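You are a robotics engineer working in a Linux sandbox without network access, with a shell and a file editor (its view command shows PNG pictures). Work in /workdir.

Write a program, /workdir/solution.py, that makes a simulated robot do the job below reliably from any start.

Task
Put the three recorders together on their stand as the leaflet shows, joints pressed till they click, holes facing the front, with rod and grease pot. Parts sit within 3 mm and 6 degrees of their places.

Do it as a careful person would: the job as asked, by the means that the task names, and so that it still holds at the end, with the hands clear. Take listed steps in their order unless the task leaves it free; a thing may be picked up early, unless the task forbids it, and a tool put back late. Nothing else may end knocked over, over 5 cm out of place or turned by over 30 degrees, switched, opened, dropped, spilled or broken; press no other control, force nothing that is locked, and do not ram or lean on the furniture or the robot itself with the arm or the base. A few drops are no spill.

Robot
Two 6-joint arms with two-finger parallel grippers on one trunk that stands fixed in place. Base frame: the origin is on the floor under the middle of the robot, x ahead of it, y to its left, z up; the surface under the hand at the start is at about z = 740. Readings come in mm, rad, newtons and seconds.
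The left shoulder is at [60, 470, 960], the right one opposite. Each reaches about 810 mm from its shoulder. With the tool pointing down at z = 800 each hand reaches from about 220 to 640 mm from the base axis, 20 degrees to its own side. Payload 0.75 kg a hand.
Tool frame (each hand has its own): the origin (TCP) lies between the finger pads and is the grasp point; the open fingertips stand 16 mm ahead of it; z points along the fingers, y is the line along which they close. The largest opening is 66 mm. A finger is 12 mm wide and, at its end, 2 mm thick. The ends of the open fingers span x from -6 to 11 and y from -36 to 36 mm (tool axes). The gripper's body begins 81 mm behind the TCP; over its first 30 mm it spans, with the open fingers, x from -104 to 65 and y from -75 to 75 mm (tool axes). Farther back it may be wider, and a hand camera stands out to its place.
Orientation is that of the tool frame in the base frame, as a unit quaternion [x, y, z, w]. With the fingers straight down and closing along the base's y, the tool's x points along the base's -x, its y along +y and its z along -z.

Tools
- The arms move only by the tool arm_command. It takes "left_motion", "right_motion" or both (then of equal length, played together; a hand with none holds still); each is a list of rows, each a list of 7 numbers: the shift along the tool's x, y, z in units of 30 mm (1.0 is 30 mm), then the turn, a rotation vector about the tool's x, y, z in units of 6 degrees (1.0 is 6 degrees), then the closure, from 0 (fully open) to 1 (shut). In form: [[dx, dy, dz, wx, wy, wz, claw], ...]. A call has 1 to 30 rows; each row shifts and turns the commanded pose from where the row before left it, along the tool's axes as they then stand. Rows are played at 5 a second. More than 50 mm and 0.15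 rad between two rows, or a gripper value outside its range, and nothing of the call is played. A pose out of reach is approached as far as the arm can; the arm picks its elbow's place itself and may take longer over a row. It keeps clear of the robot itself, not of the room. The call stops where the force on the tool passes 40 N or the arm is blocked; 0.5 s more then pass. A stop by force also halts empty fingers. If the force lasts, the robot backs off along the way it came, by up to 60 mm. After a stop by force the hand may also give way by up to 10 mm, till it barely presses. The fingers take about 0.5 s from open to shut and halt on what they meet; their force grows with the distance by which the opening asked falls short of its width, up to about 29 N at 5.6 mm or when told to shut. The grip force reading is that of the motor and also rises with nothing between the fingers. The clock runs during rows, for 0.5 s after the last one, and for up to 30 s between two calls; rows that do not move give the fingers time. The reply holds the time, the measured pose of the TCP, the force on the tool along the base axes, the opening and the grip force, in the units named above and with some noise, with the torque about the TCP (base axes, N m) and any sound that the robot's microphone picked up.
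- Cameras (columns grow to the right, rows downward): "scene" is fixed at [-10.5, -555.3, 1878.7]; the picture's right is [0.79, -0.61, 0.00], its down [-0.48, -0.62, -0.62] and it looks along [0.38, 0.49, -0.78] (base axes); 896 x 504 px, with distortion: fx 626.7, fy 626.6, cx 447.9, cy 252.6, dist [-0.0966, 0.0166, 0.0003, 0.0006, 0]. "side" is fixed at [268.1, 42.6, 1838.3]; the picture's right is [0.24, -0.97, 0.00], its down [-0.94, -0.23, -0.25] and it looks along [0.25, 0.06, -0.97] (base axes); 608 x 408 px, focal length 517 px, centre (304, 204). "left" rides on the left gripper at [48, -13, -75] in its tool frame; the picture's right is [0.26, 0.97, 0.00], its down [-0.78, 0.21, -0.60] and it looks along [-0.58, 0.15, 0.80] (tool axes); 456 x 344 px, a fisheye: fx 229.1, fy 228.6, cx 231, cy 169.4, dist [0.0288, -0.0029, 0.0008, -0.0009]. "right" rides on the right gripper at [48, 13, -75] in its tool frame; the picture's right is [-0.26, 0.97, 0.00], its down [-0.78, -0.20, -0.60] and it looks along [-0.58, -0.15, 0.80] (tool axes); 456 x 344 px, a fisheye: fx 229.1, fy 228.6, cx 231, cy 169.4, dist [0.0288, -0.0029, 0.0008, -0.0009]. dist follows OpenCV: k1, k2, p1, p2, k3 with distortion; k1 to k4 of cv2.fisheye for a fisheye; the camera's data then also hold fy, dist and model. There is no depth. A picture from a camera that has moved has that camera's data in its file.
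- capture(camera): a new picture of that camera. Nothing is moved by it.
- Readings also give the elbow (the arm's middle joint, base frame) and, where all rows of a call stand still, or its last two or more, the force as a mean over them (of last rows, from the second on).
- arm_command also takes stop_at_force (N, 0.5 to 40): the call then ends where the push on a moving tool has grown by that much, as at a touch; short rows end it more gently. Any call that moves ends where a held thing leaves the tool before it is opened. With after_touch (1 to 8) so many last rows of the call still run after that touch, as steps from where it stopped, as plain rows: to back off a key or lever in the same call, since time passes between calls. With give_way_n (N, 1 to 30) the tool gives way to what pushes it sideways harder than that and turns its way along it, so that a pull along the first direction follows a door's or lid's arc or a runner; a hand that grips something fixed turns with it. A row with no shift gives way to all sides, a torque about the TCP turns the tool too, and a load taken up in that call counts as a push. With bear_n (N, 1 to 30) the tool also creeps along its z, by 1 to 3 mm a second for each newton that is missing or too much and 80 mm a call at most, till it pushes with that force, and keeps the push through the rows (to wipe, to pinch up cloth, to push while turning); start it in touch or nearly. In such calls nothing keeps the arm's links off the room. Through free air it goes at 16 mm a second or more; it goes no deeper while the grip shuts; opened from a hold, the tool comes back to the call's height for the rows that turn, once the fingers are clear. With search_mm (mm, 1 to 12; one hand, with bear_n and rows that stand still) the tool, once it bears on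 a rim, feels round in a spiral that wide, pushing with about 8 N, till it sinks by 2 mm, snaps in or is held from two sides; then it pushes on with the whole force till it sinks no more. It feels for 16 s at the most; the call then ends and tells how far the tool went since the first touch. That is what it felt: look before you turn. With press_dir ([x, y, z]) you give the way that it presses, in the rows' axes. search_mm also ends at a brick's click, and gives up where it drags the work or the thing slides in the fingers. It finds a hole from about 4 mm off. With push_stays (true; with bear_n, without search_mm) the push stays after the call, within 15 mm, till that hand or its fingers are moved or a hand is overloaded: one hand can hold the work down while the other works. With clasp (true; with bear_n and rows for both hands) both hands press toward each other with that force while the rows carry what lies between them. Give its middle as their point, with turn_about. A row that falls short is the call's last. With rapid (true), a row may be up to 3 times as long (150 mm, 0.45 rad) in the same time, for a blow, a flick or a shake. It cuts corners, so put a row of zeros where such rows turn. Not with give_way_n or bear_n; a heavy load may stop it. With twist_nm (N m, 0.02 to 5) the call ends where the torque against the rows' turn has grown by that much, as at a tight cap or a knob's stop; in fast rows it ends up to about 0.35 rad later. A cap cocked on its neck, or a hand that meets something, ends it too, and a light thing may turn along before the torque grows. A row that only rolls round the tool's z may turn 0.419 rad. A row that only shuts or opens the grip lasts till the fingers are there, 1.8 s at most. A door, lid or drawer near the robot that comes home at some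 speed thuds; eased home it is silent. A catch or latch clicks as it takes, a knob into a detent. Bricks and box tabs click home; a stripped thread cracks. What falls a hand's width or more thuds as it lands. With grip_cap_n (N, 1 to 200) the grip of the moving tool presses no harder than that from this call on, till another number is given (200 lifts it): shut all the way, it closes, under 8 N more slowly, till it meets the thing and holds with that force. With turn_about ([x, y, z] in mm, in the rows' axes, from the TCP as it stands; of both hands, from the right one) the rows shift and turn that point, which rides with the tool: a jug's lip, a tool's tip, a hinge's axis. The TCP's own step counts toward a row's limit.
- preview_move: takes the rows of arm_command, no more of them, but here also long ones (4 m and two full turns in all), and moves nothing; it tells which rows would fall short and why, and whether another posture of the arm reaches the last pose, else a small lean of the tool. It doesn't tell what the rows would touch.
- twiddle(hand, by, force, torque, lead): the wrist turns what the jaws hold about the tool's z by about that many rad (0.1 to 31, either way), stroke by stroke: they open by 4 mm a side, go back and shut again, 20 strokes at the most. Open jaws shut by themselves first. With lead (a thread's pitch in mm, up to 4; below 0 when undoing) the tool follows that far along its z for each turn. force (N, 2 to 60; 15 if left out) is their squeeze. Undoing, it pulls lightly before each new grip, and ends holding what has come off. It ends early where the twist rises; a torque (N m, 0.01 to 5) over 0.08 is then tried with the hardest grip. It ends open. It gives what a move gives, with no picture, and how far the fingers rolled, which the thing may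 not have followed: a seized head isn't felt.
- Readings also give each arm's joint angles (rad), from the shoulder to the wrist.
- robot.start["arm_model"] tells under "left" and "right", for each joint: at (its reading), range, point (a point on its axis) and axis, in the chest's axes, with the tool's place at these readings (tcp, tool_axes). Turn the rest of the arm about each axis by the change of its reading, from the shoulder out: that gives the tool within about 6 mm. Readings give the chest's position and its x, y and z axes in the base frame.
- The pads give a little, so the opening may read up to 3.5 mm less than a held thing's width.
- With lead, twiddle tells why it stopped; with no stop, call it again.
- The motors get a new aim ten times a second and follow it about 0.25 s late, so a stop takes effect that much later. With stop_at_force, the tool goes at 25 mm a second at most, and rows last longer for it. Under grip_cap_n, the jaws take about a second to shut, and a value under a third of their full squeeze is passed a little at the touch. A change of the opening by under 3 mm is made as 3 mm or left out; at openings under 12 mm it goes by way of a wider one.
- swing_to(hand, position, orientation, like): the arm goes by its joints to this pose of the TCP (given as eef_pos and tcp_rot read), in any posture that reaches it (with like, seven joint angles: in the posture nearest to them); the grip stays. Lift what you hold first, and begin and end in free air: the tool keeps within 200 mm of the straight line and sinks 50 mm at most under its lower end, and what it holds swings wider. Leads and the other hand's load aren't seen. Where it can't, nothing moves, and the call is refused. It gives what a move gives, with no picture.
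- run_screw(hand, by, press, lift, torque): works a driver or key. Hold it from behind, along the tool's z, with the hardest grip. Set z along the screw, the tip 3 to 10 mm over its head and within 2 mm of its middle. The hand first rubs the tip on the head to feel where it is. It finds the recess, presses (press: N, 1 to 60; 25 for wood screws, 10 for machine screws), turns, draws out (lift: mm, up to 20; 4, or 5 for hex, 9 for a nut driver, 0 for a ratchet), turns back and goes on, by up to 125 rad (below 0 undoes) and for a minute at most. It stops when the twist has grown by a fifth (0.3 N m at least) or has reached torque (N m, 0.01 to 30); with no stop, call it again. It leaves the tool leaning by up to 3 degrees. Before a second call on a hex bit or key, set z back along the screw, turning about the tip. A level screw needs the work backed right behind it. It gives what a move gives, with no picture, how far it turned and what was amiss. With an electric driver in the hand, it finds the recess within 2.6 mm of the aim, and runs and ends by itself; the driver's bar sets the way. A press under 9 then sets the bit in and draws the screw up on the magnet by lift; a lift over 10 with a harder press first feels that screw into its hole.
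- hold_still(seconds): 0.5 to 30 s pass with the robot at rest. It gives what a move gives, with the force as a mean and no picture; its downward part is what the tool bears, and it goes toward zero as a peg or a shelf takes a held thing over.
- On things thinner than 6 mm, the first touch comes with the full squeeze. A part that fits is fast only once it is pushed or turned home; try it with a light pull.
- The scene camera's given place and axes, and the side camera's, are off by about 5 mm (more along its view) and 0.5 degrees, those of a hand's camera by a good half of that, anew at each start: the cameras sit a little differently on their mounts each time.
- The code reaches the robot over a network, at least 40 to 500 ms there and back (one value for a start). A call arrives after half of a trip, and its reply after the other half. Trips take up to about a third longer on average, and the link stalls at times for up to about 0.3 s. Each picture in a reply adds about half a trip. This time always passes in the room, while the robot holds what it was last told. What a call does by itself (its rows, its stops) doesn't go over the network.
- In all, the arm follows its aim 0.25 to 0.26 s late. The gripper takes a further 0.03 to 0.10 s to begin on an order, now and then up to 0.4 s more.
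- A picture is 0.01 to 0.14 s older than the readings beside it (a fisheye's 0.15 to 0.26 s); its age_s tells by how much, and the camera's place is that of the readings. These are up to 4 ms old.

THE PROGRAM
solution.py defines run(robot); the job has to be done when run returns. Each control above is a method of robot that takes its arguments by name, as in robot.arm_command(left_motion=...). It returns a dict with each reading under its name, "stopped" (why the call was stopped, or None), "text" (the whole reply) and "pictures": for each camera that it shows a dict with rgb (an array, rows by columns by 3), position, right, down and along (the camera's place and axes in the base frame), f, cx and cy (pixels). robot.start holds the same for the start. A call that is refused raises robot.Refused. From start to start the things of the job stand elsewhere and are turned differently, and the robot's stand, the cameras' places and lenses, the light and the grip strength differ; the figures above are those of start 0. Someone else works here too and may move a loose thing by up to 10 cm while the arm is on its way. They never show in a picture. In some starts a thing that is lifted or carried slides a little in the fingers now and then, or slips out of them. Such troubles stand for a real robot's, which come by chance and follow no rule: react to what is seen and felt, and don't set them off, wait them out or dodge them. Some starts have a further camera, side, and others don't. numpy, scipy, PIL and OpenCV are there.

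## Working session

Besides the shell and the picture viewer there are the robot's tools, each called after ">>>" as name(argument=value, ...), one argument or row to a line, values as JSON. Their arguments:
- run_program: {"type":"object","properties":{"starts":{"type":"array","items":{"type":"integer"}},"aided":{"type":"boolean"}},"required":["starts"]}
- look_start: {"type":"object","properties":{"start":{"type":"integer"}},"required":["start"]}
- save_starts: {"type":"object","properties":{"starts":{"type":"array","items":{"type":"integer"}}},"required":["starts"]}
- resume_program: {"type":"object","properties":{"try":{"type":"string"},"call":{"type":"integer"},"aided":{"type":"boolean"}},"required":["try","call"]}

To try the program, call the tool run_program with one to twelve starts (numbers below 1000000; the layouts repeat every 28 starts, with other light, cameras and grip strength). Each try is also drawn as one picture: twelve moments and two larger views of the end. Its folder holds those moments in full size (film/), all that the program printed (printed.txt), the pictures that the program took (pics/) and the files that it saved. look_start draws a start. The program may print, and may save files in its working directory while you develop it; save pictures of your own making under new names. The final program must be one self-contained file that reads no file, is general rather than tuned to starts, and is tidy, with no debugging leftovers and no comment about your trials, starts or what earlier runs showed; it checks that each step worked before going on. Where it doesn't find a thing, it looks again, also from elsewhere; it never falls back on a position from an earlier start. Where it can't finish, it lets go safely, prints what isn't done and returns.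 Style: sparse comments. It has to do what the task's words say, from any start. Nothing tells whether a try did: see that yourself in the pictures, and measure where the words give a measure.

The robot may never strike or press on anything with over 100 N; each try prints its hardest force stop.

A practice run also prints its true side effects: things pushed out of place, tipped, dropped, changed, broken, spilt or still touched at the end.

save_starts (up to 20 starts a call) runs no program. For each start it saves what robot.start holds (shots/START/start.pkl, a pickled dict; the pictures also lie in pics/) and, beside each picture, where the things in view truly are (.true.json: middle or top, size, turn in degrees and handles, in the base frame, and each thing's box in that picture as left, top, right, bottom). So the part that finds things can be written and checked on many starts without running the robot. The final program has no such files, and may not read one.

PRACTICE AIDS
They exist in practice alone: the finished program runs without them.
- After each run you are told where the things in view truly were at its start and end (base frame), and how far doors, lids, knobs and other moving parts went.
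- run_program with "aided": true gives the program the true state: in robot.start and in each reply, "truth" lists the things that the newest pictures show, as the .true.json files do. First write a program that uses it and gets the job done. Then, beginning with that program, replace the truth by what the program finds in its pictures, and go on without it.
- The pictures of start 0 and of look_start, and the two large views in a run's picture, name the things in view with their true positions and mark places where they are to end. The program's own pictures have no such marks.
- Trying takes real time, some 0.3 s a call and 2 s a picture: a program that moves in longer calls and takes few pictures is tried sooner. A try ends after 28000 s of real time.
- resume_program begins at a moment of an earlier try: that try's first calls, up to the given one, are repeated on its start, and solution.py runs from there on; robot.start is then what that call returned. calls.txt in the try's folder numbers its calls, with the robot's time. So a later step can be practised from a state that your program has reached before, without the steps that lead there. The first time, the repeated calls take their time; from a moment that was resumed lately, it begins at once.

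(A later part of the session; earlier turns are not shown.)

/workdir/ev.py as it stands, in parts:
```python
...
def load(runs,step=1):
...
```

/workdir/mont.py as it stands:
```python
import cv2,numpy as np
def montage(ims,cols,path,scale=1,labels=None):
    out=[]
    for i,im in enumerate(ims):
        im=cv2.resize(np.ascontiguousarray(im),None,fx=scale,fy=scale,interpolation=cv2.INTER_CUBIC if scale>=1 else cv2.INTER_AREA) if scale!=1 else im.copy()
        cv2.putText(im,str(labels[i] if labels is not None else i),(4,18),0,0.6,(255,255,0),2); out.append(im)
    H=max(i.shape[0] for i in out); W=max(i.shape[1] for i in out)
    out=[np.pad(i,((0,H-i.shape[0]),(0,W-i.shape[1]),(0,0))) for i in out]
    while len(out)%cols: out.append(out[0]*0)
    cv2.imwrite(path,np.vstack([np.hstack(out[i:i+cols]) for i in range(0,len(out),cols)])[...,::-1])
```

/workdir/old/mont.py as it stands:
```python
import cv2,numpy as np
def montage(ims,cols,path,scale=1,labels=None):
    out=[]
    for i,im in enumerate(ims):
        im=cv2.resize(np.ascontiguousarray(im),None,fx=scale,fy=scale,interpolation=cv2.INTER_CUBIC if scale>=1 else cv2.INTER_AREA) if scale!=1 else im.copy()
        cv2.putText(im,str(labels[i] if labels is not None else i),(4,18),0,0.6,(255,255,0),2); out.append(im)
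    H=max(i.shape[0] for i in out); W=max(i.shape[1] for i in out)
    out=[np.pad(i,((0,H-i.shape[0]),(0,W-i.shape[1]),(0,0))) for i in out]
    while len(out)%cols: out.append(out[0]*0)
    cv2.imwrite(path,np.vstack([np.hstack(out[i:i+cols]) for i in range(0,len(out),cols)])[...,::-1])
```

```bash
cd /workdir; cat src/dev.py; cat src/h_motion.py; sed -n 495,520p runs/017_start13/calls.txt | cut -c1-260
```

```text
"""Development helpers: not part of the final program."""
from h_motion import *
import pickle,time,sys; sys.path.insert(0,"/workdir")
np.set_printoptions(precision=2,suppress=True,linewidth=170)
NAMES={'recorder stand':'stand','long felted rest':'long rest','short felted rest':'short rest','cork grease pot':'pot','cleaning rod':'rod','recorder leaflet':'leaflet'}
def short(n): return NAMES.get(n,n.replace(' joint',''))
def truths(lst): return {short(t['name']):t for t in lst or []}
def seed(W,T,s=1.0):
    T=dict(T)
    for r,(size,things) in RESTS.items():
        for n,(x,y,*_) in things.items():
            if r not in T and n in T: T[r]=dict(yaw=T[n]['yaw'],centre=np.array(T[n]['centre'])-spin(2,T[n]['yaw']*DEG)@(x,y,0))
    T.setdefault('leaflet',dict(centre=(795,190,0),yaw=-90))
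    for n,th in W.things.items():
        if n in T and (n in('stand','pot','leaflet') or 'rest' in n or 'foot' in n):
            t=T[n]; W.put(th,None,flat(t['centre'][0],t['centre'][1],740,t['yaw']*DEG),spread((s,s,0.05),(0.02,0.02,s/2)))
    for r,(size,things) in RESTS.items():
        for n,(x,y,*_) in things.items():
            th=W.things[n]; W.put(th,W.things[r],pose(spin(0,-np.pi/2),(x,y-th.length/2,CRADLE_Z)),spread((0.3,0.3,0.7),(0.2,0.2,1)))
def overlay(W,view,scale=2,spacing=2,gain=1.0,robot=False):
    C=W.cameras[view.camera].pose; scene=W.scene(view.camera)
    E=Edges(view,C,scene,range(len(W.placed())),spacing)
    im=cv2.resize(np.clip(view.rgb*gain,0,255).astype(np.uint8),None,fx=scale,fy=scale,interpolation=cv2.INTER_CUBIC)
    for p in (E.pixels+0.5)*scale-0.5: im[int(round(p[1])),int(round(p[0]))]=(0,255,0)
    if robot:
        for solids,T in scene[len(W.placed()):]:
            for s in solids:
                P=apply(T,s.outline((C[:3,3]-T[:3,3])@T[:3,:3],2/view.lens.f[0])[0]); P=P[(P-C[:3,3])@C[:3,2]>5]
                px=view.project(C,P); px=px[view.inside(px)]
                for p in (px+0.5)*scale-0.5: im[int(round(p[1])),int(round(p[0]))]=(255,0,255)
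    return im
def look_pose(target,az,el,dist,up=True):
    d=-(heading(az)*np.cos(el)+EZ*np.sin(el))
    cam=np.array(target)-d*dist
    u=unit(EZ-d*d[2])*(1 if up else -1)
    a=np.arctan2(48,91)
    z=d*np.cos(a)+u*np.sin(a); x=u*np.cos(a)-d*np.sin(a)
    return tool_pose(cam,z,x)@shift(-48,0,75)
class Spy:
    """wraps the robot, logs all calls"""
    def __init__(self,robot):
        self.r=robot; self.start=robot.start; self.Refused=robot.Refused; self.log=[]; self.n=0; self.truth=truths(robot.start.get('truth'))
    def __getattr__(self,name):
        def f(**kw):
            r=getattr(self.r,name)(**kw); self.n+=1
            self.truth.update(truths(r.get('truth')))
            self.last=r; self.log.append((name,kw,{k:v for k,v in r.items() if k not in('pictures','truth')})); return r
        return f
    def save(self): pickle.dump(dict(start=self.start,log=self.log),open('log.pkl','wb'))
from k_job import *
from mont import montage
import gzip,traceback
import k_job,j_watch
def tprint(*w): print(*w); trace('!!',*w)
k_job.print=j_watch.print=tprint
class DevJob(Job):
    """Job with truth comparison, picture overlays and checkpoints"""
    def __init__(self,robot):
        super().__init__(Spy(robot)); self.base=0
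    def look(self,camera):
        W=self.world; reps=[]; fit=W.fit
        W.fit=lambda *a: (reps.append(fit(*a)),reps[-1])[1]
        try: seen=super().look(camera)
        finally: del W.fit
        v=self.view; rep=reps[0]; n=self.base+self.robot.n
        cv2.imwrite('ov_%04d_%s.jpg'%(n,camera),overlay(W,v,2 if camera in HANDS else 1,3)[...,::-1],[1,85])
        T=truths(self.robot.last.get('truth'))
        held=[a.load for a in self.arms.values() if a.load]
        with open('looks.pkl','ab') as f: pickle.dump(dict(n=n,camera=camera,picture=self.robot.last['pictures'][camera],C=W.cameras[camera].pose,
            poses={t.name:t.pose for t in W.placed()},robot=[T for _,T in W.scene(camera)[len(W.placed()):]],truth=T,held=[t.name for t in held],seen=[t.name for t in seen]),f)
        trace('#%d %s'%(n,camera),' '.join('%s:%d/%.1f'%(t.name,k,f) for t,(k,f) in rep.items() if f<0.35 and k>20 or t in held),*[self.err(t,T) for t in held])
        return seen
    def err(self,t,T=None):
        T=T if T is not None else self.robot.truth
        if t.name not in T or not t.known: return '-'
        tilt=np.arccos(np.clip(t.pose[2,2],-1,1))/DEG
        g=self.stand.middle-self.robot.truth['stand']['centre'] if self.stand.known and 'stand' in self.robot.truth and t is not self.stand else 0
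        return '[%s %s tilt %.1f/%s yaw %.1f/%s]'%(t.name,np.round(t.middle-T[t.name]['centre']-g,1),tilt,T[t.name].get('tilt'),yaw_of(t.pose)/DEG,T[t.name].get('yaw'))
    def checkpoint(self,tag):
        r=self.robot; n=self.base+r.n; self.robot=None; b=self.base; self.base=n; v=self.view; self.view=None; rp=self.reply; self.reply={}
        pickle.dump(self,open('cp_%s.pkl'%tag.replace(' ','_'),'wb')); self.robot=r; self.base=b; self.view=v; self.reply=rp
        trace('== checkpoint',tag,'call',n,'clock',self.reply['clock'],'cpu %.0f'%time.process_time(),self.err(self.stand),*[self.err(t) for t in self.done if t.colour==tag.split()[0]])
def resume(robot,path):
    J=pickle.load(open(path,'rb')); J.robot=Spy(robot); J.reply=robot.start; J.world.note(robot.start); return J
def full(robot,path=None,stop=None):
    J=resume(robot,path) if path else DevJob(robot)
    if stop: k_job.ORDER=ORDER[:ORDER.index(stop)+1]
    try:
        try:
            if not path: J.survey(); J.checkpoint('survey')
            J.assemble()
        except Trouble as e: tprint(e)
        J.withdraw(); J.report()
    except Exception: traceback.print_exc(file=sys.stdout); trace(traceback.format_exc())
    finally: J.robot.save()
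def looks(path):
    with open(path+'/looks.pkl','rb') as f:
        while True:
            try: yield pickle.load(f)
            except EOFError: return
from g_room import *

# ---------------------------------------------------------------- moving the arms

OPENING = 66.0
SAG = np.array([0, 0.12, 0.12, 0.5, 0.5, 0.5]) * DEG
FRICTION = np.array([0.12, 0.2, 0.1, 0.1, 0.1, 0.1]) * DEG
GIVE = np.array([0.3, 0.2, 0.22, 0.7, 0.7, 0.7]) * DEG


def trace(*words):
    with open("dev.txt", "a") as f:
        print("   ", *words, file=f)


class Trouble(Exception):
    """A step did not work."""


def straight(A, B, step=4.0):
    """Poses along the straight way from A to B."""
    D = gap_between(A, B)
    n = int(max(np.linalg.norm(D[:3]), 150 * np.linalg.norm(D[3:])) / step) + 1
    return np.array([A @ twist(D * k / n) for k in range(n + 1)])


def unloaded(arm, q):
    """The aim that holds the arm's own weight at q."""
    return q - SAG * arm.nominal.weight(q)


def friction(arm, q):
    """How far a joint's aim has to lead before the joint turns."""
    return FRICTION + 0.08 * DEG * np.abs(arm.nominal.weight(q))


class Driver:
    """Sends rows that allow for the arms' sag and friction, and keeps the world up to date."""

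    def __init__(self, robot):
        self.robot = robot
        self.world = World(robot.start)
        self.rng = np.random.default_rng(0)
        self.reply, self.heard = robot.start, []

    def call(self, name, **arguments):
        try:
            self.reply = getattr(self.robot, name)(**arguments)
        except self.robot.Refused as refusal:
            raise Trouble(f"{name} was refused: {refusal}")
        self.world.note(self.reply)
        if self.reply.get("heard"):
            self.heard.append(self.reply["heard"])
            trace("heard", self.reply["heard"])
        if "out of reach" in self.reply["text"]:
            trace("SHORT", [l for l in self.reply["text"].split("\n") if "out of reach" in l])
        if self.reply.get("stopped"):
            trace("STOPPED", self.reply["stopped"])
        return self.reply

    def check_grip(self, arm):
        thing = arm.load
        if thing is not None and arm.closure == 1 and arm.gap < 0.4 * arm.span:
            self.world.hand_on(thing, None)
            arm.load, thing.last, thing.local, thing.fallen = None, thing.middle, None, True
            raise Trouble(f"the {thing.name} slipped out of the {arm.name} hand")

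    def capture(self, camera):
        return self.world.view(camera, self.robot.capture(camera=camera)["pictures"][camera])

    def conclude(self, arm, aim):
        """Take stock after a move. Returns why it was stopped, if it was."""
        stopped = self.reply["stopped"] or ("out of reach" if "out of reach" in self.reply["text"] else None)
        arm.lean = (arm.q if stopped else aim) - unloaded(arm, arm.q)
        for each in self.world.arms.values():
            self.check_grip(each)
        return stopped

    def send(self, arm, aims, **options):
        """One call that takes the motors' aim through aims."""
        poses = arm.nominal.forward(np.array([unloaded(arm, arm.q) + arm.lean, *aims]))
        rows = []
        for A, B in zip(poses, poses[1:]):
            step = gap_between(A, B)
            n = int(max(np.linalg.norm(step[:3]) / 49, np.linalg.norm(step[3:]) / 0.147)) + 1
            way = [A @ twist(step * k / n) for k in range(n + 1)]
            rows += [[*(gap_between(a, b) / spread(30, 6)), arm.closure] for a, b in zip(way, way[1:])]
        self.call("arm_command", **{arm.name + "_motion": rows}, **options)
        return self.conclude(arm, aims[-1])

    def play(self, arm, postures, swing=False):
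        """Move through free air, leaning on each joint's friction in the direction that it turns."""
        before, lean, aims = arm.q, arm.lean, []
        for a, b in zip([before, *postures], postures):
            limit = friction(arm, b)
            lean = np.clip(lean + limit * (b - a) / (0.06 * DEG), -limit, limit)
            aims.append(unloaded(arm, b) + lean)
        if swing:
            T, like = arm.nominal.forward(aims[-1]), np.insert(aims[-1], 2, 0)
            self.call("swing_to", hand=arm.name, position=list(T[:3, 3]), orientation=list(Rotation.from_matrix(T[:3, :3]).as_quat()), like=list(like))
            stopped = self.conclude(arm, aims[-1])
        else:
            stopped = self.send(arm, aims)
        slid = ((arm.q - before) * lean > 0.2 * DEG * limit) & (not stopped)
        arm.lean = np.where(slid, lean, np.clip(arm.lean, -limit, limit))
        if len(postures) > 8 or swing:
            trace("END", "swing" if swing else "rows", arm.name, "%.1f" % np.linalg.norm((arm.nominal.forward(postures[-1]) - arm.read)[:3, 3]), *np.round((arm.q - postures[-1]) / DEG, 2), *np.round(arm.nominal.weight(arm.q) - arm.nominal.weight(before), 2))
        return stopped

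    def bear(self, arm, T, more):
        """In contact: steer towards the pose T and push down by so many newtons more."""
        torque = arm.chain.jacobian(arm.q, arm.pose[:3, 3])[2] * more / 1000
        aim = unloaded(arm, arm.q) + arm.lean
        step = self.postures(arm, T[None])[1] - arm.q - GIVE * torque
        return self.send(arm, [aim + step / 2] + [aim + step] * 3)

    def relax(self, arm):
        aim = unloaded(arm, arm.q)
        self.send(arm, [aim + arm.lean * share for share in np.linspace(1, 0, int(np.abs(arm.lean).max() / DEG) + 3)[1:]])

    def follow(self, arm, path, pace=1.0):
        """Run along a chain of postures. Rows can't pass a straight wrist: that stretch is swung by the joints."""
        path = np.concatenate([np.linspace(a, b, int(np.abs(b - a).max() / 0.03) + 2)[1:] for a, b in zip(path, path[1:])])
        bent = np.flatnonzero(np.abs(path[:, 4]) > WRIST_BEND - 0.03)
        cuts = [b for a, b in zip(bent, bent[1:]) if path[a, 4] * path[b, 4] < 0]
        for k, piece in enumerate(np.split(path, cuts)):
            if k < len(cuts):
                piece = piece[:np.flatnonzero(np.abs(piece[:, 4]) > WRIST_BEND - 0.03)[-1] + 1]
            stopped = k and self.play(arm, piece[:1], swing=True) or self.run_along(arm, piece, pace)
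            if stopped:
                return stopped
        return None

    def run_along(self, arm, path, pace):
        """Play close postures as rows, easing in and out. pace 1 is about 170 mm a second."""
        path = np.r_[[arm.q], path]
        poses = arm.nominal.forward(path)
        steps = np.array([gap_between(A, B) for A, B in zip(poses, poses[1:])])
        effort = np.max([np.linalg.norm(steps[:, :3], axis=1) / 34, np.linalg.norm(steps[:, 3:], axis=1) / 0.11,
                         np.abs(np.diff(path, axis=0)).max(1) / 0.2], 0)
        way = np.r_[0, np.cumsum(effort + 1e-9)] / pace
        n = int(way[-1] + 2.5)
        speed = np.minimum(np.minimum(np.arange(n) + 1, n - np.arange(n)), 2.5)
        times = np.cumsum(speed) / speed.sum() * way[-1]
        postures = np.array([np.interp(times, way, joint) for joint in path.T]).T
        for chunk in np.array_split(postures, (n - 1) // 27 + 1):
            stopped = self.play(arm, chunk)
            if stopped:
                return stopped
            if np.abs(arm.q - chunk[-1]).max() > 0.3:
                return "off the planned way"
        return None

    def postures(self, arm, poses):
        """Postures along poses, on from the present one; small errors of the model cancel."""
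        poses = poses @ inv(arm.pose) @ arm.chain.forward(arm.q)
        path = [arm.q]
        for T in poses:
            path.append(arm.chain.nearest(T, path[-1]))
        if arm.chain.slack(np.array(path)).min() < 0 or np.abs(np.diff(path, axis=0)).max() > 0.8:
            raise Trouble(f"the {arm.name} hand can't follow a straight line there")
        return path

    def glide(self, arm, T, pace=0.5):
        return self.follow(arm, self.postures(arm, straight(arm.pose, T)), pace)

    def settle(self, arm, T, point=(0, 0, 0), within=0.7, tries=4):
        """Correct until point (in the tool) is where the tool pose T puts it."""
        for k in range(tries + 1):
            off = np.linalg.norm(apply(arm.pose, point) - apply(T, point)) + 40 * np.linalg.norm(gap_between(arm.pose, T)[3:]) * 0.5
            if off < within or k == tries:
                return off
            if self.play(arm, self.postures(arm, straight(arm.pose, T, 12)[1:])[1:]):
                raise Trouble(f"the {arm.name} hand met something")

    def travel(self, arm, goal, path=None):
        """Go to a posture by a clear way."""
        for _ in range(3):
            path = path or Room(self.world, arm).route(arm.q, goal, self.rng)
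            if path is None:
                break
            stopped, path = self.follow(arm, path), None
            if not stopped:
                return
            trace("travel", arm.name, stopped)
        raise Trouble(f"no clear way for the {arm.name} arm")

    def grip(self, arm, gap, **options):
        arm.closure = float(np.clip(1 - gap / OPENING, 0, 1))
        self.call("arm_command", **{arm.name + "_motion": [[0] * 6 + [arm.closure]] * 3}, **options)
495 829.7 s capture
496 830.8 s arm_command
497 831.6 s arm_command
498 832.4 s arm_command
499 833.2 s arm_command
500 834.0 s arm_command
501 834.8 s arm_command
502 836.0 s arm_command
503 837.2 s arm_command
504 838.6 s arm_command
505 840.0 s arm_command
506 841.5 s arm_command
507 842.9 s arm_command
508 844.3 s arm_command
509 845.7 s arm_command
510 847.1 s arm_command
511 848.5 s arm_command
512 849.9 s arm_command
513 851.3 s arm_command
514 853.1 s arm_command
515 854.1 s arm_command
516 854.2 s capture
517 856.2 s arm_command
518 857.8 s arm_command
519 857.9 s capture
520 859.3 s arm_command
```

```bash
cd /workdir; cat src/d_parts.py; cat src/i_plan.py; cat src/g_room.py
```

```text
from c_solid import *

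# ---------------------------------------------------------------- the things of the job

# Each recorder is the brown one scaled: (across, along).
SCALES = {"brown": (1.0, 1.0), "cream": (0.76, 0.689), "black": (0.635, 0.521)}
TRIM = {"brown": "cream", "cream": "brown", "black": "cream"}
STAND_TOP = 24.0
PEGS = {"brown": (-88.5, 6.7, 86.0), "cream": (-16.0, 4.7, 66.0), "black": (46.3, 3.8, 55.0)}
RING, SOCKET = (98.5, -24.0), (102.5, 28.2)
LOW_TENON, TOP_TENON = 16.8, 20.8


def foot_shape(colour):
    k, n = SCALES[colour]
    top, trim = 104.5 * n, TRIM[colour]
    rows = [(0, 8 * k, trim), (0, 21 * k, trim), (8.7 * k, 21 * k, trim), (8.7 * k, 19.8 * k, colour)]
    profile = ((28, 13), (55, 11.8), (61, 13.2), (66.5, 12.3), (78, 16.9), (93, 17.8), (104.5, 15.4))
    rows += [(z * n, r * k, colour) for z, r in profile]
    return [Lathe(rows + [(top, 10.7 * k, "dark"), (top - LOW_TENON * k, 10.7 * k, "dark"), (top - LOW_TENON * k, 0, "dark")])]


def middle_shape(colour):
    k, n = SCALES[colour]
    a, b = LOW_TENON * k, LOW_TENON * k + 190 * n
    top = b + TOP_TENON * k
    return [Lathe([(0, 0, "dark"), (0, 7 * k, "cork"), (0, 10.1 * k, "cork"), (a, 10.1 * k, colour), (a, 12.4 * k, colour),
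                   (b, 14.6 * k, colour), (b, 11.9 * k, "cork"), (top, 11.9 * k, "cork"), (top, 8 * k, "dark"), (top, 0, "dark")])]


def head_shape(colour):
    k, n = SCALES[colour]

    def band(z, below, above):
        a, b, trim = z * n - 2 * k, z * n + 2 * k, TRIM[colour]
        return [(a, below * k, trim), (a, 16.6 * k, trim), (b, 16.6 * k, trim), (b, above * k, colour)]

    def wood(*profile):
        return [(z * n, r * k, colour) for z, r in profile]

    socket = [(TOP_TENON * k, 0, "dark"), (TOP_TENON * k, 12.8 * k, "dark"), (0, 12.8 * k, colour)]
    return [Lathe(socket + wood((0, 16), (9.8, 19), (27.8, 18.1)) + band(44.3, 14.3, 15.1) + band(126.4, 15.7, 15.1)
                  + wood((141.3, 18.1)) + [(z * n, r * k, "beak") for z, r in ((151, 16.4), (178, 9), (178, 0))])]


def marks(colour, kind):
    """What a joint shows on its front (its -y side): (height, half height, half angle of a window or None for a hole)."""
    k, n = SCALES[colour]
    if kind == "head":
        return [(100.5 * n, 12.4 * n, 26 * DEG)]
    if kind == "foot":
        return [(83.7 * n, 2.5 * k, None)]
    holes = ((0.265, 2.2), (0.407, 2.5), (0.586, 2.3), (0.733, 2.8), (0.874, 2.1))
    return [(LOW_TENON * k + 190 * n * s, r * k, None) for s, r in holes]


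def rod_shape():
    return [Lathe([(0, 0, "oak"), (0, 2.6, "oak"), (171.6, 2.6, "red"), (171.6, 4.6, "red"), (174.6, 6.6, "red"),
                   (221.6, 6.6, "red"), (224.6, 4.6, "red"), (224.6, 0, "red")])]


def pot_shape():
    return [Lathe([(0, 0, "pot"), (0, 14.4, "pot"), (13.2, 14.4, "lid"), (13.2, 14.9, "lid"), (20.6, 14.9, "lid"), (20.6, 0, "lid")])]


def stand_shape():
    h = STAND_TOP
    pegs = [Lathe([(h, 0, "peg"), (h, r, "peg"), (top - 5, r, "peg"), (top, 0.57 * r, "peg"), (top, 0, "peg")], (x, 0, 0))
            for x, r, top in PEGS.values()]
    ring = Lathe([(h, 15.5, "brass"), (h, 20.2, "brass"), (30, 20.2, "brass"), (30, 15.5, "brass"), (h, 15.5, "brass")], (*RING, 0))
    socket = Lathe([(h, 0, "brown"), (h, 8.2, "brown"), (61, 8.2, "brass"), (62, 8.2, "brass"), (62, 3.7, "dark"),
                    (h + 1, 3.7, "dark"), (h + 1, 0, "dark")], (*SOCKET, 0))
    return [board(125, 55, h, 4, "stand"), *pegs, ring, socket]


def leaflet_shape():
    sheet = Hull([(x, y, z) for x in (-210, 210) for y, z in ((-96, 1), (-93, 0), (54, 264), (57, 262))], "paper")
    return [sheet, box((-210, 210), (-94, 96), (0, 1.5), "paper")]


# What lies on the rests: its place across and along, the radius of its cradles and where they stand.
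RESTS = {
    "long rest": ((106.5, 110), {"black middle": (-78.5, -3, 9, (-40, 36)), "brown middle": (-23.5, -3, 14, (-74, 71)),
                                 "cream middle": (31.5, -3, 11, (-52, 47)), "rod": (86, -3, 5, (-84, 88))}),
    "short rest": ((97.5, 65), {"brown head": (-67.5, 0, 16, (-30, 28)), "black head": (2.5, 0, 10, (-15, 15)),
                                "cream head": (67.5, 0, 12, (-19, 19))}),
}
CRADLE_Z = 31.8


def rest_shape(name):
    (a, b), things = RESTS[name]
    cradles = [box((x - r - 3.5, x + r + 3.5), (y - 4, y + 4), (8, CRADLE_Z - 0.5 * r), "felt")
               for x, _, r, ys in things.values() for y in ys]
    return [board(a, b, 8.5, 2.5, "oak"), *cradles]


def shapes():
    found = {"stand": stand_shape(), "leaflet": leaflet_shape(), "pot": pot_shape(), "rod": rod_shape()}
    found.update({name: rest_shape(name) for name in RESTS})
    for colour in SCALES:
        found.update({colour + " foot": foot_shape(colour), colour + " middle": middle_shape(colour),
                      colour + " head": head_shape(colour)})
    return found


# ---------------------------------------------------------------- the robot's own shape

def finger_shape(side):
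    blade = [(x, y, 16.5) for x in (-2.5, 11) for y in (-0.7, 3.5)]
    blade += [(-27, 6, -58), (-26, 30, -58), (21, 3.5, -38), (20, 25, -34), (20, 6, -84), (22, 31, -84), (-26, 6, -84), (-26, 31, -84)]
    bump = [(19.5 + 13 * np.cos(a), y, -50 + 13 * np.sin(a)) for a in np.arange(8) * np.pi / 4 for y in (3.5, 28)]
    return [Hull(np.array(corners) * (1, side, 1), "robot") for corners in (blade, bump)]


def tube(radius, start, end):
    return Lathe([(start, 0, "robot"), (start, radius, "robot"), (end, radius, "robot"), (end, 0, "robot")])


FINGERS = {side: finger_shape(side) for side in (1, -1)}
PALM = [box((-32, 32), (-76, 76), (-113, -80), "robot"), box((-32, 32), (-34, 34), (-225, -113), "robot"),
        box((-116, -32), (-28, 28), (-155, -92), "robot"), box((32, 66), (-28, 28), (-108, -76), "robot")]
UPPER_ARM, FOREARM = [tube(65, -60, 330)], [tube(45, -40, 330)]
PLATFORM = [box((-400, 235), (-700, 700), (500, 840), "robot")]
TURRET = [tube(110, -150, 20)]

# Balls (x, y, z, radius) that fill a finger, from its tip back, and the rest of the hand.
FINGER_BALLS = np.array([(x, 1 + 16 * t, 15 - 73 * t, 1.2 + 9 * t) for t in (0, 0.1, 0.22, 0.38, 0.58, 0.82)
                         for x in (-18 * t, 9 + 8 * t)] + [(19.5, 16, -50, 14), (-12, 19, -70, 14), (10, 19, -70, 14)])
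PALM_BALLS = np.array([(x, y, -97, 18) for x in (-12, 12) for y in range(-60, 61, 24)]
                      + [(50, -13, -84, 17), (50, 13, -84, 17), (-90, 0, -122, 29), (-55, 0, -125, 24),
                         (0, 0, -135, 36), (0, 0, -168, 36), (0, 0, -200, 42)], float)
FOREARM_BALLS = np.array([(0, 0, z, 38) for z in range(50, 300, 45)] + [(0, 0, 0, 55)], float)
from h_motion import *

# ---------------------------------------------------------------- choosing grasps and viewpoints

BACK_OFF = 45.0
PAD_X = 3.0


def short_of(value, enough, span):
    return np.maximum(enough - value, 0) / span


def girth(thing, height):
    """Width of a turned thing under a pad at this height."""
    return 2 * thing.solids[0].radius(height + np.linspace(-5, 5, 5)).max()


class Grasps:
    """Tool poses in a thing's own axes, each with a cost and the opening to approach it with."""

    def __init__(self, thing):
        kind, L = thing.kind, thing.length
        across = (-45, -30, -15, 0, 15, 30, 45)
        if kind == "foot":
            holds = [(0.43 * L, t, 0, 0.0) for t in (-30, -15, 0, 15, 30, 45, 60)]
            holds += [(0.86 * L, t, 0, 1.0 - t / 150) for t in (0, 15, 30, 45, 60, 75, 90)]
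        elif kind == "pot":
            holds = [(14, t, 9, 1.0 - t / 90) for t in (30, 45, 60, 75, 90)]
        else:
            spots = {"middle": np.arange(0.2, 0.81, 0.1), "head": (0.12, 0.36, 0.48, 0.6, 0.79), "rod": (0.5, 0.68, 0.82, 0.93)}[kind]
            best = {"middle": 0.5, "head": 0.45, "rod": 0.82}[kind]
            holds = [(s * L, t, 0, abs(s - best) * L / 40 + (t / 40) ** 2) for s in spots for t in across]
        found = []
        for height, tilt, back, cost in holds:
            for around in np.arange(24) * 15 * DEG:
                out = heading(around) * np.cos(tilt * DEG) + EZ * np.sin(tilt * DEG)
                for side in (1, -1):
                    G = tool_pose(EZ * height, -out, side * np.cross(heading(around + np.pi / 2), out))
                    found.append((G @ shift(-PAD_X, 0, -back), cost, height, tilt))
        self.poses, self.cost, self.height, self.tilt = (np.array(column) for column in zip(*found))
        self.opening = max(girth(thing, h) for h in set(self.height)) + 13

    def any_way_round(self, cost):
        return np.broadcast_to(cost.reshape(-1, 24, 2).min(1, keepdims=True), (len(cost) // 48, 24, 2)).ravel()


def rate(chain, stations):
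    """Cost and postures for a hand that goes through stations [(poses, room, least clearance)] in straight lines."""
    q = np.array([chain.inverse(T) for T, _, _ in stations])
    bend = np.abs(q[..., 4]).min(0)
    ok = (chain.slack(q).min(0) > 0.1) & (bend > 0.22) & (q[..., 2].min(0) > 0.55) & (np.abs(np.diff(q, axis=0)).max((0, -1), initial=0) < 0.9)
    cost = np.where(ok, 3 * short_of(chain.slack(q).min(0), 0.35, 0.25) + 2 * short_of(bend, 0.55, 0.3)
                    + 3 * short_of(q[..., 2].min(0), 1.0, 0.45) + 0.15 * np.abs(q[0, ..., 3]) + 0.05 * np.abs(q[0, ..., 5]), np.inf)
    tight = np.zeros(cost.shape)
    for postures, (_, room, least) in zip(q, stations):
        ok = np.isfinite(tight + cost)
        spare = room.clear(postures[ok]) - least
        tight[ok] = np.maximum(tight[ok], np.where(spare < 0, np.inf, 4 * short_of(spare, 8, 8) ** 2))
    cost = cost + tight
    pick = cost.argmin(0)
    return cost.min(0), q[:, pick, np.arange(len(pick))]


def berths(world, arm, thing, place, G, opening, rise):
    """Rate grasps G of a thing at place. The stations are: on it, backed off, and raised with it."""
    T = place @ G
    room, wide = (Room(world, arm, gap, skip=[thing], alone=True) for gap in (opening, OPENING))
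    cost, q = rate(arm.chain, [(T, room, 1.5), (T @ shift(z=-BACK_OFF), wide, 5), (moved(T, EZ * rise), room, 6)])
    own = clearance(G, PALM_BALLS, [(thing.solids, np.eye(4))], floor=False)
    return np.where(own > 6, cost, np.inf), q


def apart(first, second, opening):
    """Clearance between two hands that hold one thing by these grasps, while either comes or goes."""
    balls = hand_balls(opening)
    hand = [(solids, shift(y=side * (opening / 2 + d))) for side, solids in FINGERS.items() for d in (0, -8)] + [(PALM, np.eye(4))]
    least = clearance(inv(first) @ second, balls, hand, floor=False)
    for a, b in ((first, second), (second, first)):
        for back in (15, BACK_OFF):
            ok = least > 0
            least[ok] = np.minimum(least[ok], clearance((inv(a) @ b)[ok] @ shift(z=-back), balls, hand, floor=False))
    return least


def meeting(world, thing, grasps, rng, handy=np.zeros((0, 4, 4))):
    """Where two hands (poses in its axes, by name) can both get at thing: the cost, and their postures there and backed off."""
    left, right = grasps["left"], grasps["right"]
    across = unit(right[:3, 2] - left[:3, 2])
    frame = tool_pose((left[:3, 3] + right[:3, 3]) / 2, right[:3, 2] + left[:3, 2] + 1e-3 * left[:3, 0], across)
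    frame = frame @ inv(tool_pose((0, 0, 0), EX, EY))
    n = 700
    where = rng.uniform((300, -90, 900), (520, 130, 1180), (n, 3))
    pitch = np.where(rng.random(n) < 0.7, rng.normal(0.7, 0.6, n), rng.uniform(-np.pi, np.pi, n))
    place = pose(spin(2, rng.normal(0, 0.3, n)) @ spin(0, rng.normal(0, 0.3, n)) @ spin(1, pitch), where) @ inv(frame)
    place = np.r_[place, handy]
    cost, postures = np.r_[(where[:, 2] - 900) / 120, np.full(len(handy), -3)], {}
    for hand, arm in world.arms.items():
        T = place @ grasps[hand]
        room = Room(world, arm, OPENING, skip=[thing], alone=True, held=(thing, inv(grasps[hand])))
        extra, postures[hand] = rate(arm.chain, [(T, room, 25), (T @ shift(z=-BACK_OFF - 10), room, 22)])
        cost = cost + extra
    for k in np.argsort(cost)[:10]:
        if np.isfinite(cost[k]):
            _, fore, _, _ = world.arms["left"].chain.links(postures["left"][0, k])
            if clearance(fore[None], FOREARM_BALLS, world.arms["right"].scene(postures["right"][0, k]))[0] > 20:
                return cost[k], {hand: q[:, k] for hand, q in postures.items()}
    return np.inf, None


def viewpoints(world, arm, point, distances, elevations, least, rng, n=900, azimuths=(-np.pi, np.pi), above=(14, 14)):
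    """Postures from which the arm's camera sees point so many degrees above the picture's middle: costs, postures, cameras."""
    rise = rng.uniform(*elevations, n) * DEG
    distance = rng.uniform(*distances, n)
    facing = spin(2, rng.uniform(*azimuths, n)) @ spin(1, -np.pi / 2 - rise) @ spin(2, rng.uniform(-np.pi, np.pi, n))
    C = pose(facing, point - facing[:, :, 2] * distance[:, None]) @ turn(0, -rng.uniform(*above, n) * DEG)
    room = Room(world, arm, OPENING if arm.load is None else None, alone=all(a.load is None for a in world.arms.values()))
    cost, q = rate(arm.chain, [(C @ inv(world.cameras[arm.name].local), room, least)])
    ok = np.isfinite(cost)
    return cost[ok], q[0, ok], C[ok]


def in_sight(world, arm, q, points, slack):
    """Which of the points nothing hides from the arm's camera at posture q, short of slack before them."""
    eye = apply(arm.chain.forward(q), world.cameras[arm.name].local[:3, 3])
    scene = [(t.solids, t.pose) for t in world.placed() if not t.within(arm)] + arm.scene(q)[:2]
    scene += [part for other in world.arms.values() if other is not arm and other.load for part in other.scene()]
    return cast(scene, eye, unit(points - eye))[0] > np.linalg.norm(points - eye, axis=1) - slack


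def turnings(world, arm, parts, part, grasps, by):
    """Rate the grasps by which the arm can turn part, and with it all parts, about its axis."""
    room, wide = (Room(world, arm, gap, skip=parts, alone=True) for gap in (grasps.opening, OPENING))
    T = [part.pose @ turn(2, a) @ grasps.poses for a in np.linspace(0, by, int(abs(by) / 0.4) + 2)]
    back = shift(z=-BACK_OFF)
    cost, q = rate(arm.chain, [(T[0] @ back, wide, 5), *[(each, room, 3) for each in T], (T[-1] @ back, wide, 5)])
    own = clearance(T[0], PALM_BALLS, [(t.solids, t.pose) for t in parts], floor=False)
    beside = clearance(T[0], finger_balls(grasps.opening), [(t.solids, t.pose) for t in parts if t is not part], floor=False)
    return np.where((own > 6) & (beside > 2), cost + grasps.cost, np.inf), q[0]
from f_find import *

# ---------------------------------------------------------------- clearance and paths

FAR = 40.0
WRIST_BEND = 0.16
UNSEEN = [box(*TABLE, (TABLE_Z, TABLE_Z + 90), "other")]
REACHES = np.array([600, 600, 500, 200, 220, 120.0])


def finger_balls(gap):
    return np.concatenate([(FINGER_BALLS + (0, gap / 2, 0, 0)) * (1, side, 1, 1) for side in (1, -1)])


def hand_balls(gap):
    return np.r_[finger_balls(gap), PALM_BALLS]


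def load_balls(thing, held):
    """Balls that fill a turned thing which sits at held in the tool."""
    r = thing.radius
    z = np.linspace(0.6 * r, thing.length - 0.6 * r, int(thing.length / 12) + 1)
    return np.c_[apply(held, np.outer(z, EZ)), np.full(len(z), r)]


def clearance(T, balls, scene, floor=True):
    """Least distance (up to FAR) from the balls, placed at each pose of T, to the scene and the table."""
    points, radii = apply(T, balls[:, :3]), balls[:, 3]
    least = np.minimum(points[..., 2] - radii - TABLE_Z if floor else FAR, np.full(points.shape[:-1], FAR))
    for solids, S in scene:
        local = apply(inv(S), points)
        corners = np.concatenate([s.corners for s in solids])
        outside = np.maximum(corners.min(0) - local, local - corners.max(0)).max(-1)
        near = np.nonzero(outside - radii < least)
        if len(near[0]):
            least[near] = np.minimum(least[near], np.min([s.distance(local[near]) for s in solids], 0) - radii[near[-1]])
    return least.min(-1)


class Room:
    """What one arm has to keep clear of."""

    def __init__(self, world, arm, gap=None, skip=(), alone=False, held=None):
        self.chain = arm.chain
        other, = [a for a in world.arms.values() if a is not arm]
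        self.scene = [(t.solids, t.pose) for t in world.placed()
                      if t not in skip and not t.within(arm) and not (alone and t.within(other))]
        self.scene += [(PLATFORM, np.eye(4))] + [(TURRET, a.chain.base) for a in (arm, other)]
        if not alone:
            self.scene += other.scene()
        if not all(t.known for t in world.things.values()):
            self.scene.append((UNSEEN, np.eye(4)))
        self.balls = hand_balls(arm.gap if gap is None else gap)
        if held is None and arm.load is not None and arm.load not in skip:
            held = (arm.load, arm.load.local)
        if held:
            self.balls = np.r_[self.balls, load_balls(*held)]

    def clear(self, q):
        """Clearance for each posture; -1 where the arm can't take it."""
        found = np.full(q.shape[:-1], -1.0)
        ok = (self.chain.slack(q) > 0.04) & (q[..., 2] > 0.25) & (q[..., 2] < 2.85)
        if ok.any():
            upper, fore, wrist, tool = self.chain.links(q[ok])
            own = clearance(inv(wrist) @ tool, PALM_BALLS[:-3], [([tube(24, -300, -45)], np.eye(4))], floor=False)
            least = np.minimum(clearance(tool, self.balls, self.scene), clearance(fore, FOREARM_BALLS, self.scene))
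            found[ok] = np.where(own > 0, least, -1)
        return found

    def passable(self, a, b, ends, margin):
        """Whether the straight way between two postures is clear. Near the ends (posture, clearance) less will do."""
        q = np.linspace(a, b, int(np.abs(b - a) @ REACHES / 22) + 2)
        if min(abs(a[4]), abs(b[4])) < min(WRIST_BEND, *(abs(end[4]) for end, _ in ends)):
            return False
        if a[4] * b[4] < 0 and abs(b[4] - a[4]) < 0.4 * np.abs(b - a).max():
            return False
        need = np.min([np.minimum(margin, has - 2 + 0.004 * margin * (np.abs(q - end) @ REACHES)) for end, has in ends], 0)
        return all((self.clear(q[k]) >= need[k]).all() for k in (slice(-1, None, -5), slice(None)))

    def ways_out(self, q, ends, margin):
        """A tree of postures that take the hand up, back or sideways from q."""
        tree, T = [(q, None)], self.chain.forward(q)
        for way in (EZ, -T[:3, 2], unit(EZ - T[:3, 2]), T[:3, 0], -T[:3, 0]):
            node = tree[0]
            for far in (25, 55, 95, 150):
                step = self.chain.nearest(moved(T, way * far), node[0])
                if not (np.abs(step - node[0]).max() < 0.6 and self.passable(node[0], step, ends, margin)):
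                    break
                node = (step, node)
            if node is not tree[0]:
                tree.append(node)
        return tree

    def route(self, start, goal, rng, margin=22.0):
        """Postures that lead from start to goal (two trees grown till they meet, then short cuts), or None."""
        ends = [(q, self.clear(q[None])[0]) for q in (start, goal)]
        if self.passable(start, goal, ends, margin):
            return [start, goal]
        trees = [self.ways_out(q, ends, margin) for q in (start, goal)]
        tries = [node[0] for tree in trees for node in tree[1:]]
        low, high = self.chain.limits.T
        for k in range(300):
            a, b = (tree[rng.integers(len(tree))][0] for tree in trees)
            centre = a + (b - a) * rng.beta(0.7, 0.7) - rng.random() * np.array((0, 0.4, 0.25, 0, 0, 0))
            q = np.clip(centre + rng.normal(size=6) * (0.3, 0.3, 0.3, 0.6, 0.6, 0.6) * rng.uniform(0.2, 0.9 + k / 200), low + 0.1, high - 0.1)
            q = tries.pop() if tries else q
            if self.clear(q[None])[0] < margin:
                continue
            links = []
            for tree in trees:
                near = sorted(tree, key=lambda node: np.abs(node[0] - q) @ REACHES)[:3]
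                links.append(next((node for node in near if self.passable(node[0], q, ends, margin)), None))
                if links[-1] is not None:
                    tree.append((q, links[-1]))
            if all(link is not None for link in links):
                halves = [[], []]
                for half, node in zip(halves, (trees[0][-1], trees[1][-1][1])):
                    while node is not None:
                        half.append(node[0])
                        node = node[1]
                return self.shorten(halves[0][::-1] + halves[1], ends, margin)
        return self.route(start, goal, rng, 12.0) if margin > 12 else None

    def shorten(self, path, ends, margin):
        k = 1
        while k < len(path) - 1:
            if self.passable(path[k - 1], path[k + 1], ends, margin):
                del path[k]
                continue
            for share in (0.5, 0.3):
                q = path[k] + share * ((path[k - 1] + path[k + 1]) / 2 - path[k])
                if all(self.passable(q, path[k + side], ends, margin) for side in (-1, 1)):
                    path[k] = q
            k += 1
        return path
```

```bash
cd /workdir; cat > t.py <<'E'
import pickle,sys,numpy as np
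L=pickle.load(open('runs/017_start13/log.pkl','rb'))['log']
for i in range(497,517):
    n,kw,r=L[i-1]
    if n=='capture': print(i,'capture'); continue
    print(i,n,r['left_eef_pos'],r['left_force'],r.get('left_mean force'),r['left_finger_gap'],r['left_grasp_force'],r.get('heard'),r['stopped'])
print(L[505][2]['text'])
E
python3 t.py; grep -n "pressed\|took" runs/017_start13/dev.txt | head -30;  grep -n "pressed\|took" runs/017_start1/dev.txt; grep -n "pressed" runs/016_start0/dev.txt
```

```text
497 arm_command [399.3, 101.4, 946.7] [-1.5, 1.2, 1.5] None 20.3 24.8 None None
498 arm_command [399.5, 100.8, 941.9] [-2.1, 0.3, 1.8] None 20.3 25.5 None None
499 arm_command [399.5, 99.9, 939.2] [-2.5, 0.7, 1.3] None 20.3 24.8 None None
500 arm_command [400.2, 99.9, 939.2] [1.3, 0.5, 0.5] None 20.3 24.8 None None
501 arm_command [398.9, 100.7, 937.7] [3.2, -1.1, -1.9] None 20.3 24.8 None None
502 arm_command [398.3, 100.7, 933.9] [-1.6, 0.4, 5.6] None 20.3 25.3 None None
503 arm_command [399.6, 100.2, 930.0] [-2.4, 0.7, 4.9] None 20.3 25.1 None None
504 arm_command [400.0, 100.0, 929.0] [-1.1, -0.1, 8.9] [-1.17, 0.47, 8.75] 20.3 25.5 None None
505 arm_command [400.7, 99.6, 928.4] [1.4, -0.4, 9.4] [0.72, -0.32, 9.1] 20.3 25.5 None None
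506 arm_command [400.2, 99.8, 927.2] [0.7, -1.6, 11.3] [1.77, -1.4, 11.82] 20.6 25.8 None None
507 arm_command [400.3, 100.0, 926.9] [0.6, -1.1, 15.6] [1.32, -1.63, 15.17] 20.5 26.6 None None
508 arm_command [399.8, 100.3, 926.7] [0.9, -2.1, 17.9] [1.04, -1.74, 16.96] 20.3 24.5 None None
509 arm_command [398.3, 100.3, 925.6] [0.9, -1.6, 18.5] [0.45, -1.69, 19.44] 20.3 24.4 None None
510 arm_command [397.9, 100.5, 922.7] [-2.3, -1.4, 20.4] [-1.13, -0.97, 21.03] 20.3 25.1 None None
511 arm_command [396.9, 100.7, 915.7] [-0.5, -1.6, 19.6] [-1.8, -1.06, 19.27] 19.8 24.5 None None
512 arm_command [398.2, 100.3, 913.1] [-2.9, -0.1, 20.8] [-1.79, -0.2, 20.69] 19.5 25.0 None None
513 arm_command [398.8, 99.6, 913.5] [-0.7, 1.0, 3.1] None 19.5 24.8 None None
514 arm_command [399.9, 98.9, 947.4] [3.2, -0.9, -3.5] None 19.5 24.8 None None
515 arm_command [399.9, 100.3, 950.3] [3.1, -2.2, -3.8] None 19.5 24.9 None None
516 capture
clock: 841.5
left_eef_pos: [400.2, 99.8, 927.2]
left_tcp_rot: [0.39, -0.487, 0.468, 0.626]
left_force: [0.7, -1.6, 11.3]
left_mean force: [1.77, -1.4, 11.82]
left_moment: [-0.11, 0.01, 0.0]
left_finger_gap: 20.6
left_grasp_force: 25.8
left_joint angles: [0.436, 0.794, 0.0, 1.731, 1.85, 1.649, 0.639]
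left_elbow: [292.0, 362.0, 1127.9]
right_eef_pos: [393.9, 38.4, 932.4]
right_tcp_rot: [0.726, 0.171, 0.043, -0.665]
right_force: [-0.9, -0.4, 1.7]
right_mean force: [-1.09, -0.89, 0.6]
right_moment: [-0.02, 0.03, -0.03]
right_finger_gap: 65.9
right_grasp_force: 0.0
right_joint angles: [0.705, 0.742, 0.0, 1.497, -1.307, -1.082, -1.0]
right_elbow: [248.0, -310.0, 1141.1]
left joints allow a turn about the tool's z of: [3.665, -2.269]
chest position: [-0.2, -0.1, 960.2]
chest axes: [[1.0, 0.0, 0.0002], [0.0, 1.0, 0.0001], [-0.0002, -0.0001, 1.0]]
91:    took black foot right h 47 tilt 45 off 1.0 gap 20.0 of 22.4
141:    took cream foot left h 31 tilt 45 off 3.4 gap 18.9 of 19.1
167:    took brown foot right h 90 tilt 30 off 1.4 gap 32.8 of 35.5
205:    took pot left h 14 tilt 90 off 1.2 gap 28.8 of 29.8
227:    took black middle right h 49 tilt 0 off 2.1 gap 12.5 of 17.0
240:    took black middle left h 86 tilt 15 off 0.6 gap 14.2 of 18.0
268:    pressed 6 ['snap'] 15.39 -0.1
284:    took cream middle right h 80 tilt -15 off 1.4 gap 18.2 of 20.7
295:    took cream middle left h 128 tilt 15 off 2.5 gap 19.4 of 21.9
322:    pressed 5 ['snap'] 14.48 1.5
337:    took brown middle right h 114 tilt -15 off 2.0 gap 24.5 of 27.2
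349:    took brown middle left h 159 tilt 30 off 0.6 gap 26.2 of 28.2
369:    pressed 3 ['snap'] 9.73 0.4
389:    took rod right h 153 tilt -15 off 1.1 gap 2.2 of 5.2
425:    took black head left h 11 tilt -15 off 0.7 gap 20.5 of 24.0
447:    pressed 9 [] 20.69 -10.4
468:    pressed 13 [] 29.96 -14.6
488:    pressed 4 [] 1.1 -12.1
509:    pressed 4 [] 1.15 -13.0
530:    pressed 5 [] 1.18 -13.8
552:    pressed 5 [] 1.31 -15.5
573:    pressed 4 [] 0.72 -10.4
594:    pressed 4 [] 0.75 -10.7
617:    pressed 4 [] 1.26 -13.6
638:    pressed 5 [] 0.65 -14.2
661:    pressed 4 [] 1.19 -12.5
682:    pressed 4 [] 0.63 -11.2
82:    took black foot right h 23 tilt 45 off 2.0 gap 15.6 of 16.1
100:    took black foot right h 23 tilt 45 off 0.7 gap 14.6 of 16.1
118:    took black foot right h 23 tilt 60 off 0.5 gap 15.0 of 16.1
142:    took black foot left h 47 tilt 90 off 1.6 gap 21.2 of 22.4
187:    took cream foot left h 31 tilt 60 off 0.6 gap 18.0 of 19.1
238:    took brown foot right h 45 tilt 60 off 1.3 gap 25.3 of 24.9
251:    took brown foot left h 45 tilt 60 off 0.4 gap 26.9 of 24.9
288:    took brown foot left h 45 tilt 60 off 0.4 gap 25.5 of 24.9
300:    took brown foot left h 45 tilt 60 off 0.5 gap 24.3 of 24.9
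328:    took pot left h 14 tilt 45 off 0.6 gap 28.7 of 29.8
356:    took black middle right h 49 tilt -15 off 2.4 gap 13.1 of 17.0
365:    took black middle left h 86 tilt 15 off 0.8 gap 15.0 of 18.0
399:    pressed 5 ['snap'] 12.44 0.0
413:    took cream middle right h 80 tilt 0 off 1.0 gap 17.7 of 20.7
442:    pressed 7 ['snap'] 22.3 0.8
458:    took brown middle right h 114 tilt 0 off 0.7 gap 23.8 of 27.2
487:    pressed 5 ['snap'] 15.87 0.3
512:    took rod right h 153 tilt 0 off 0.5 gap 1.7 of 5.2
523:    took rod left h 184 tilt 15 off 1.8 gap 10.2 of 13.2
553:    took black head left h 11 tilt 30 off 1.3 gap 22.6 of 24.0
572:    pressed 7 ['snap'] 17.61 -1.2
586:    took cream head left h 15 tilt 45 off 0.5 gap 26.9 of 28.6
608:    pressed 5 ['snap'] 17.05 -0.2
621:    took brown head left h 21 tilt 30 off 1.0 gap 36.0 of 37.3
642:    pressed 7 ['snap'] 16.94 -1.3
656:    took brown middle left h 114 tilt 15 off 0.4 gap 24.7 of 27.2
308:    pressed 5 ['snap'] 15.77 -0.2
354:    pressed 7 ['snap'] 18.73 2.2
402:    pressed 4 ['snap'] 11.11 -0.3
470:    pressed 4 ['snap'] 12.08 -0.5
508:    pressed 7 ['snap'] 17.62 0.0
555:    pressed 7 ['snap'] 13.83 -0.7
```

```bash
cd /workdir; cat mv.py; python3 mv.py 017_start13 483 486 495 516 519 524 s0.7 c2
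```

```text
import sys,glob,cv2
from mont import montage
run=sys.argv[1]; ims=[];lab=[]; sc=1; cols=2
for a in sys.argv[2:]:
    if a[0]=='s': sc=float(a[1:]); continue
    if a[0]=='c': cols=int(a[1:]); continue
    for f in sorted(glob.glob(f'runs/{run}*/ov_{int(a):04d}_*.*g')): ims.append(cv2.imread(f)[...,::-1]); lab.append(a)
montage(ims,cols,'v/a.png',sc,lab)
```

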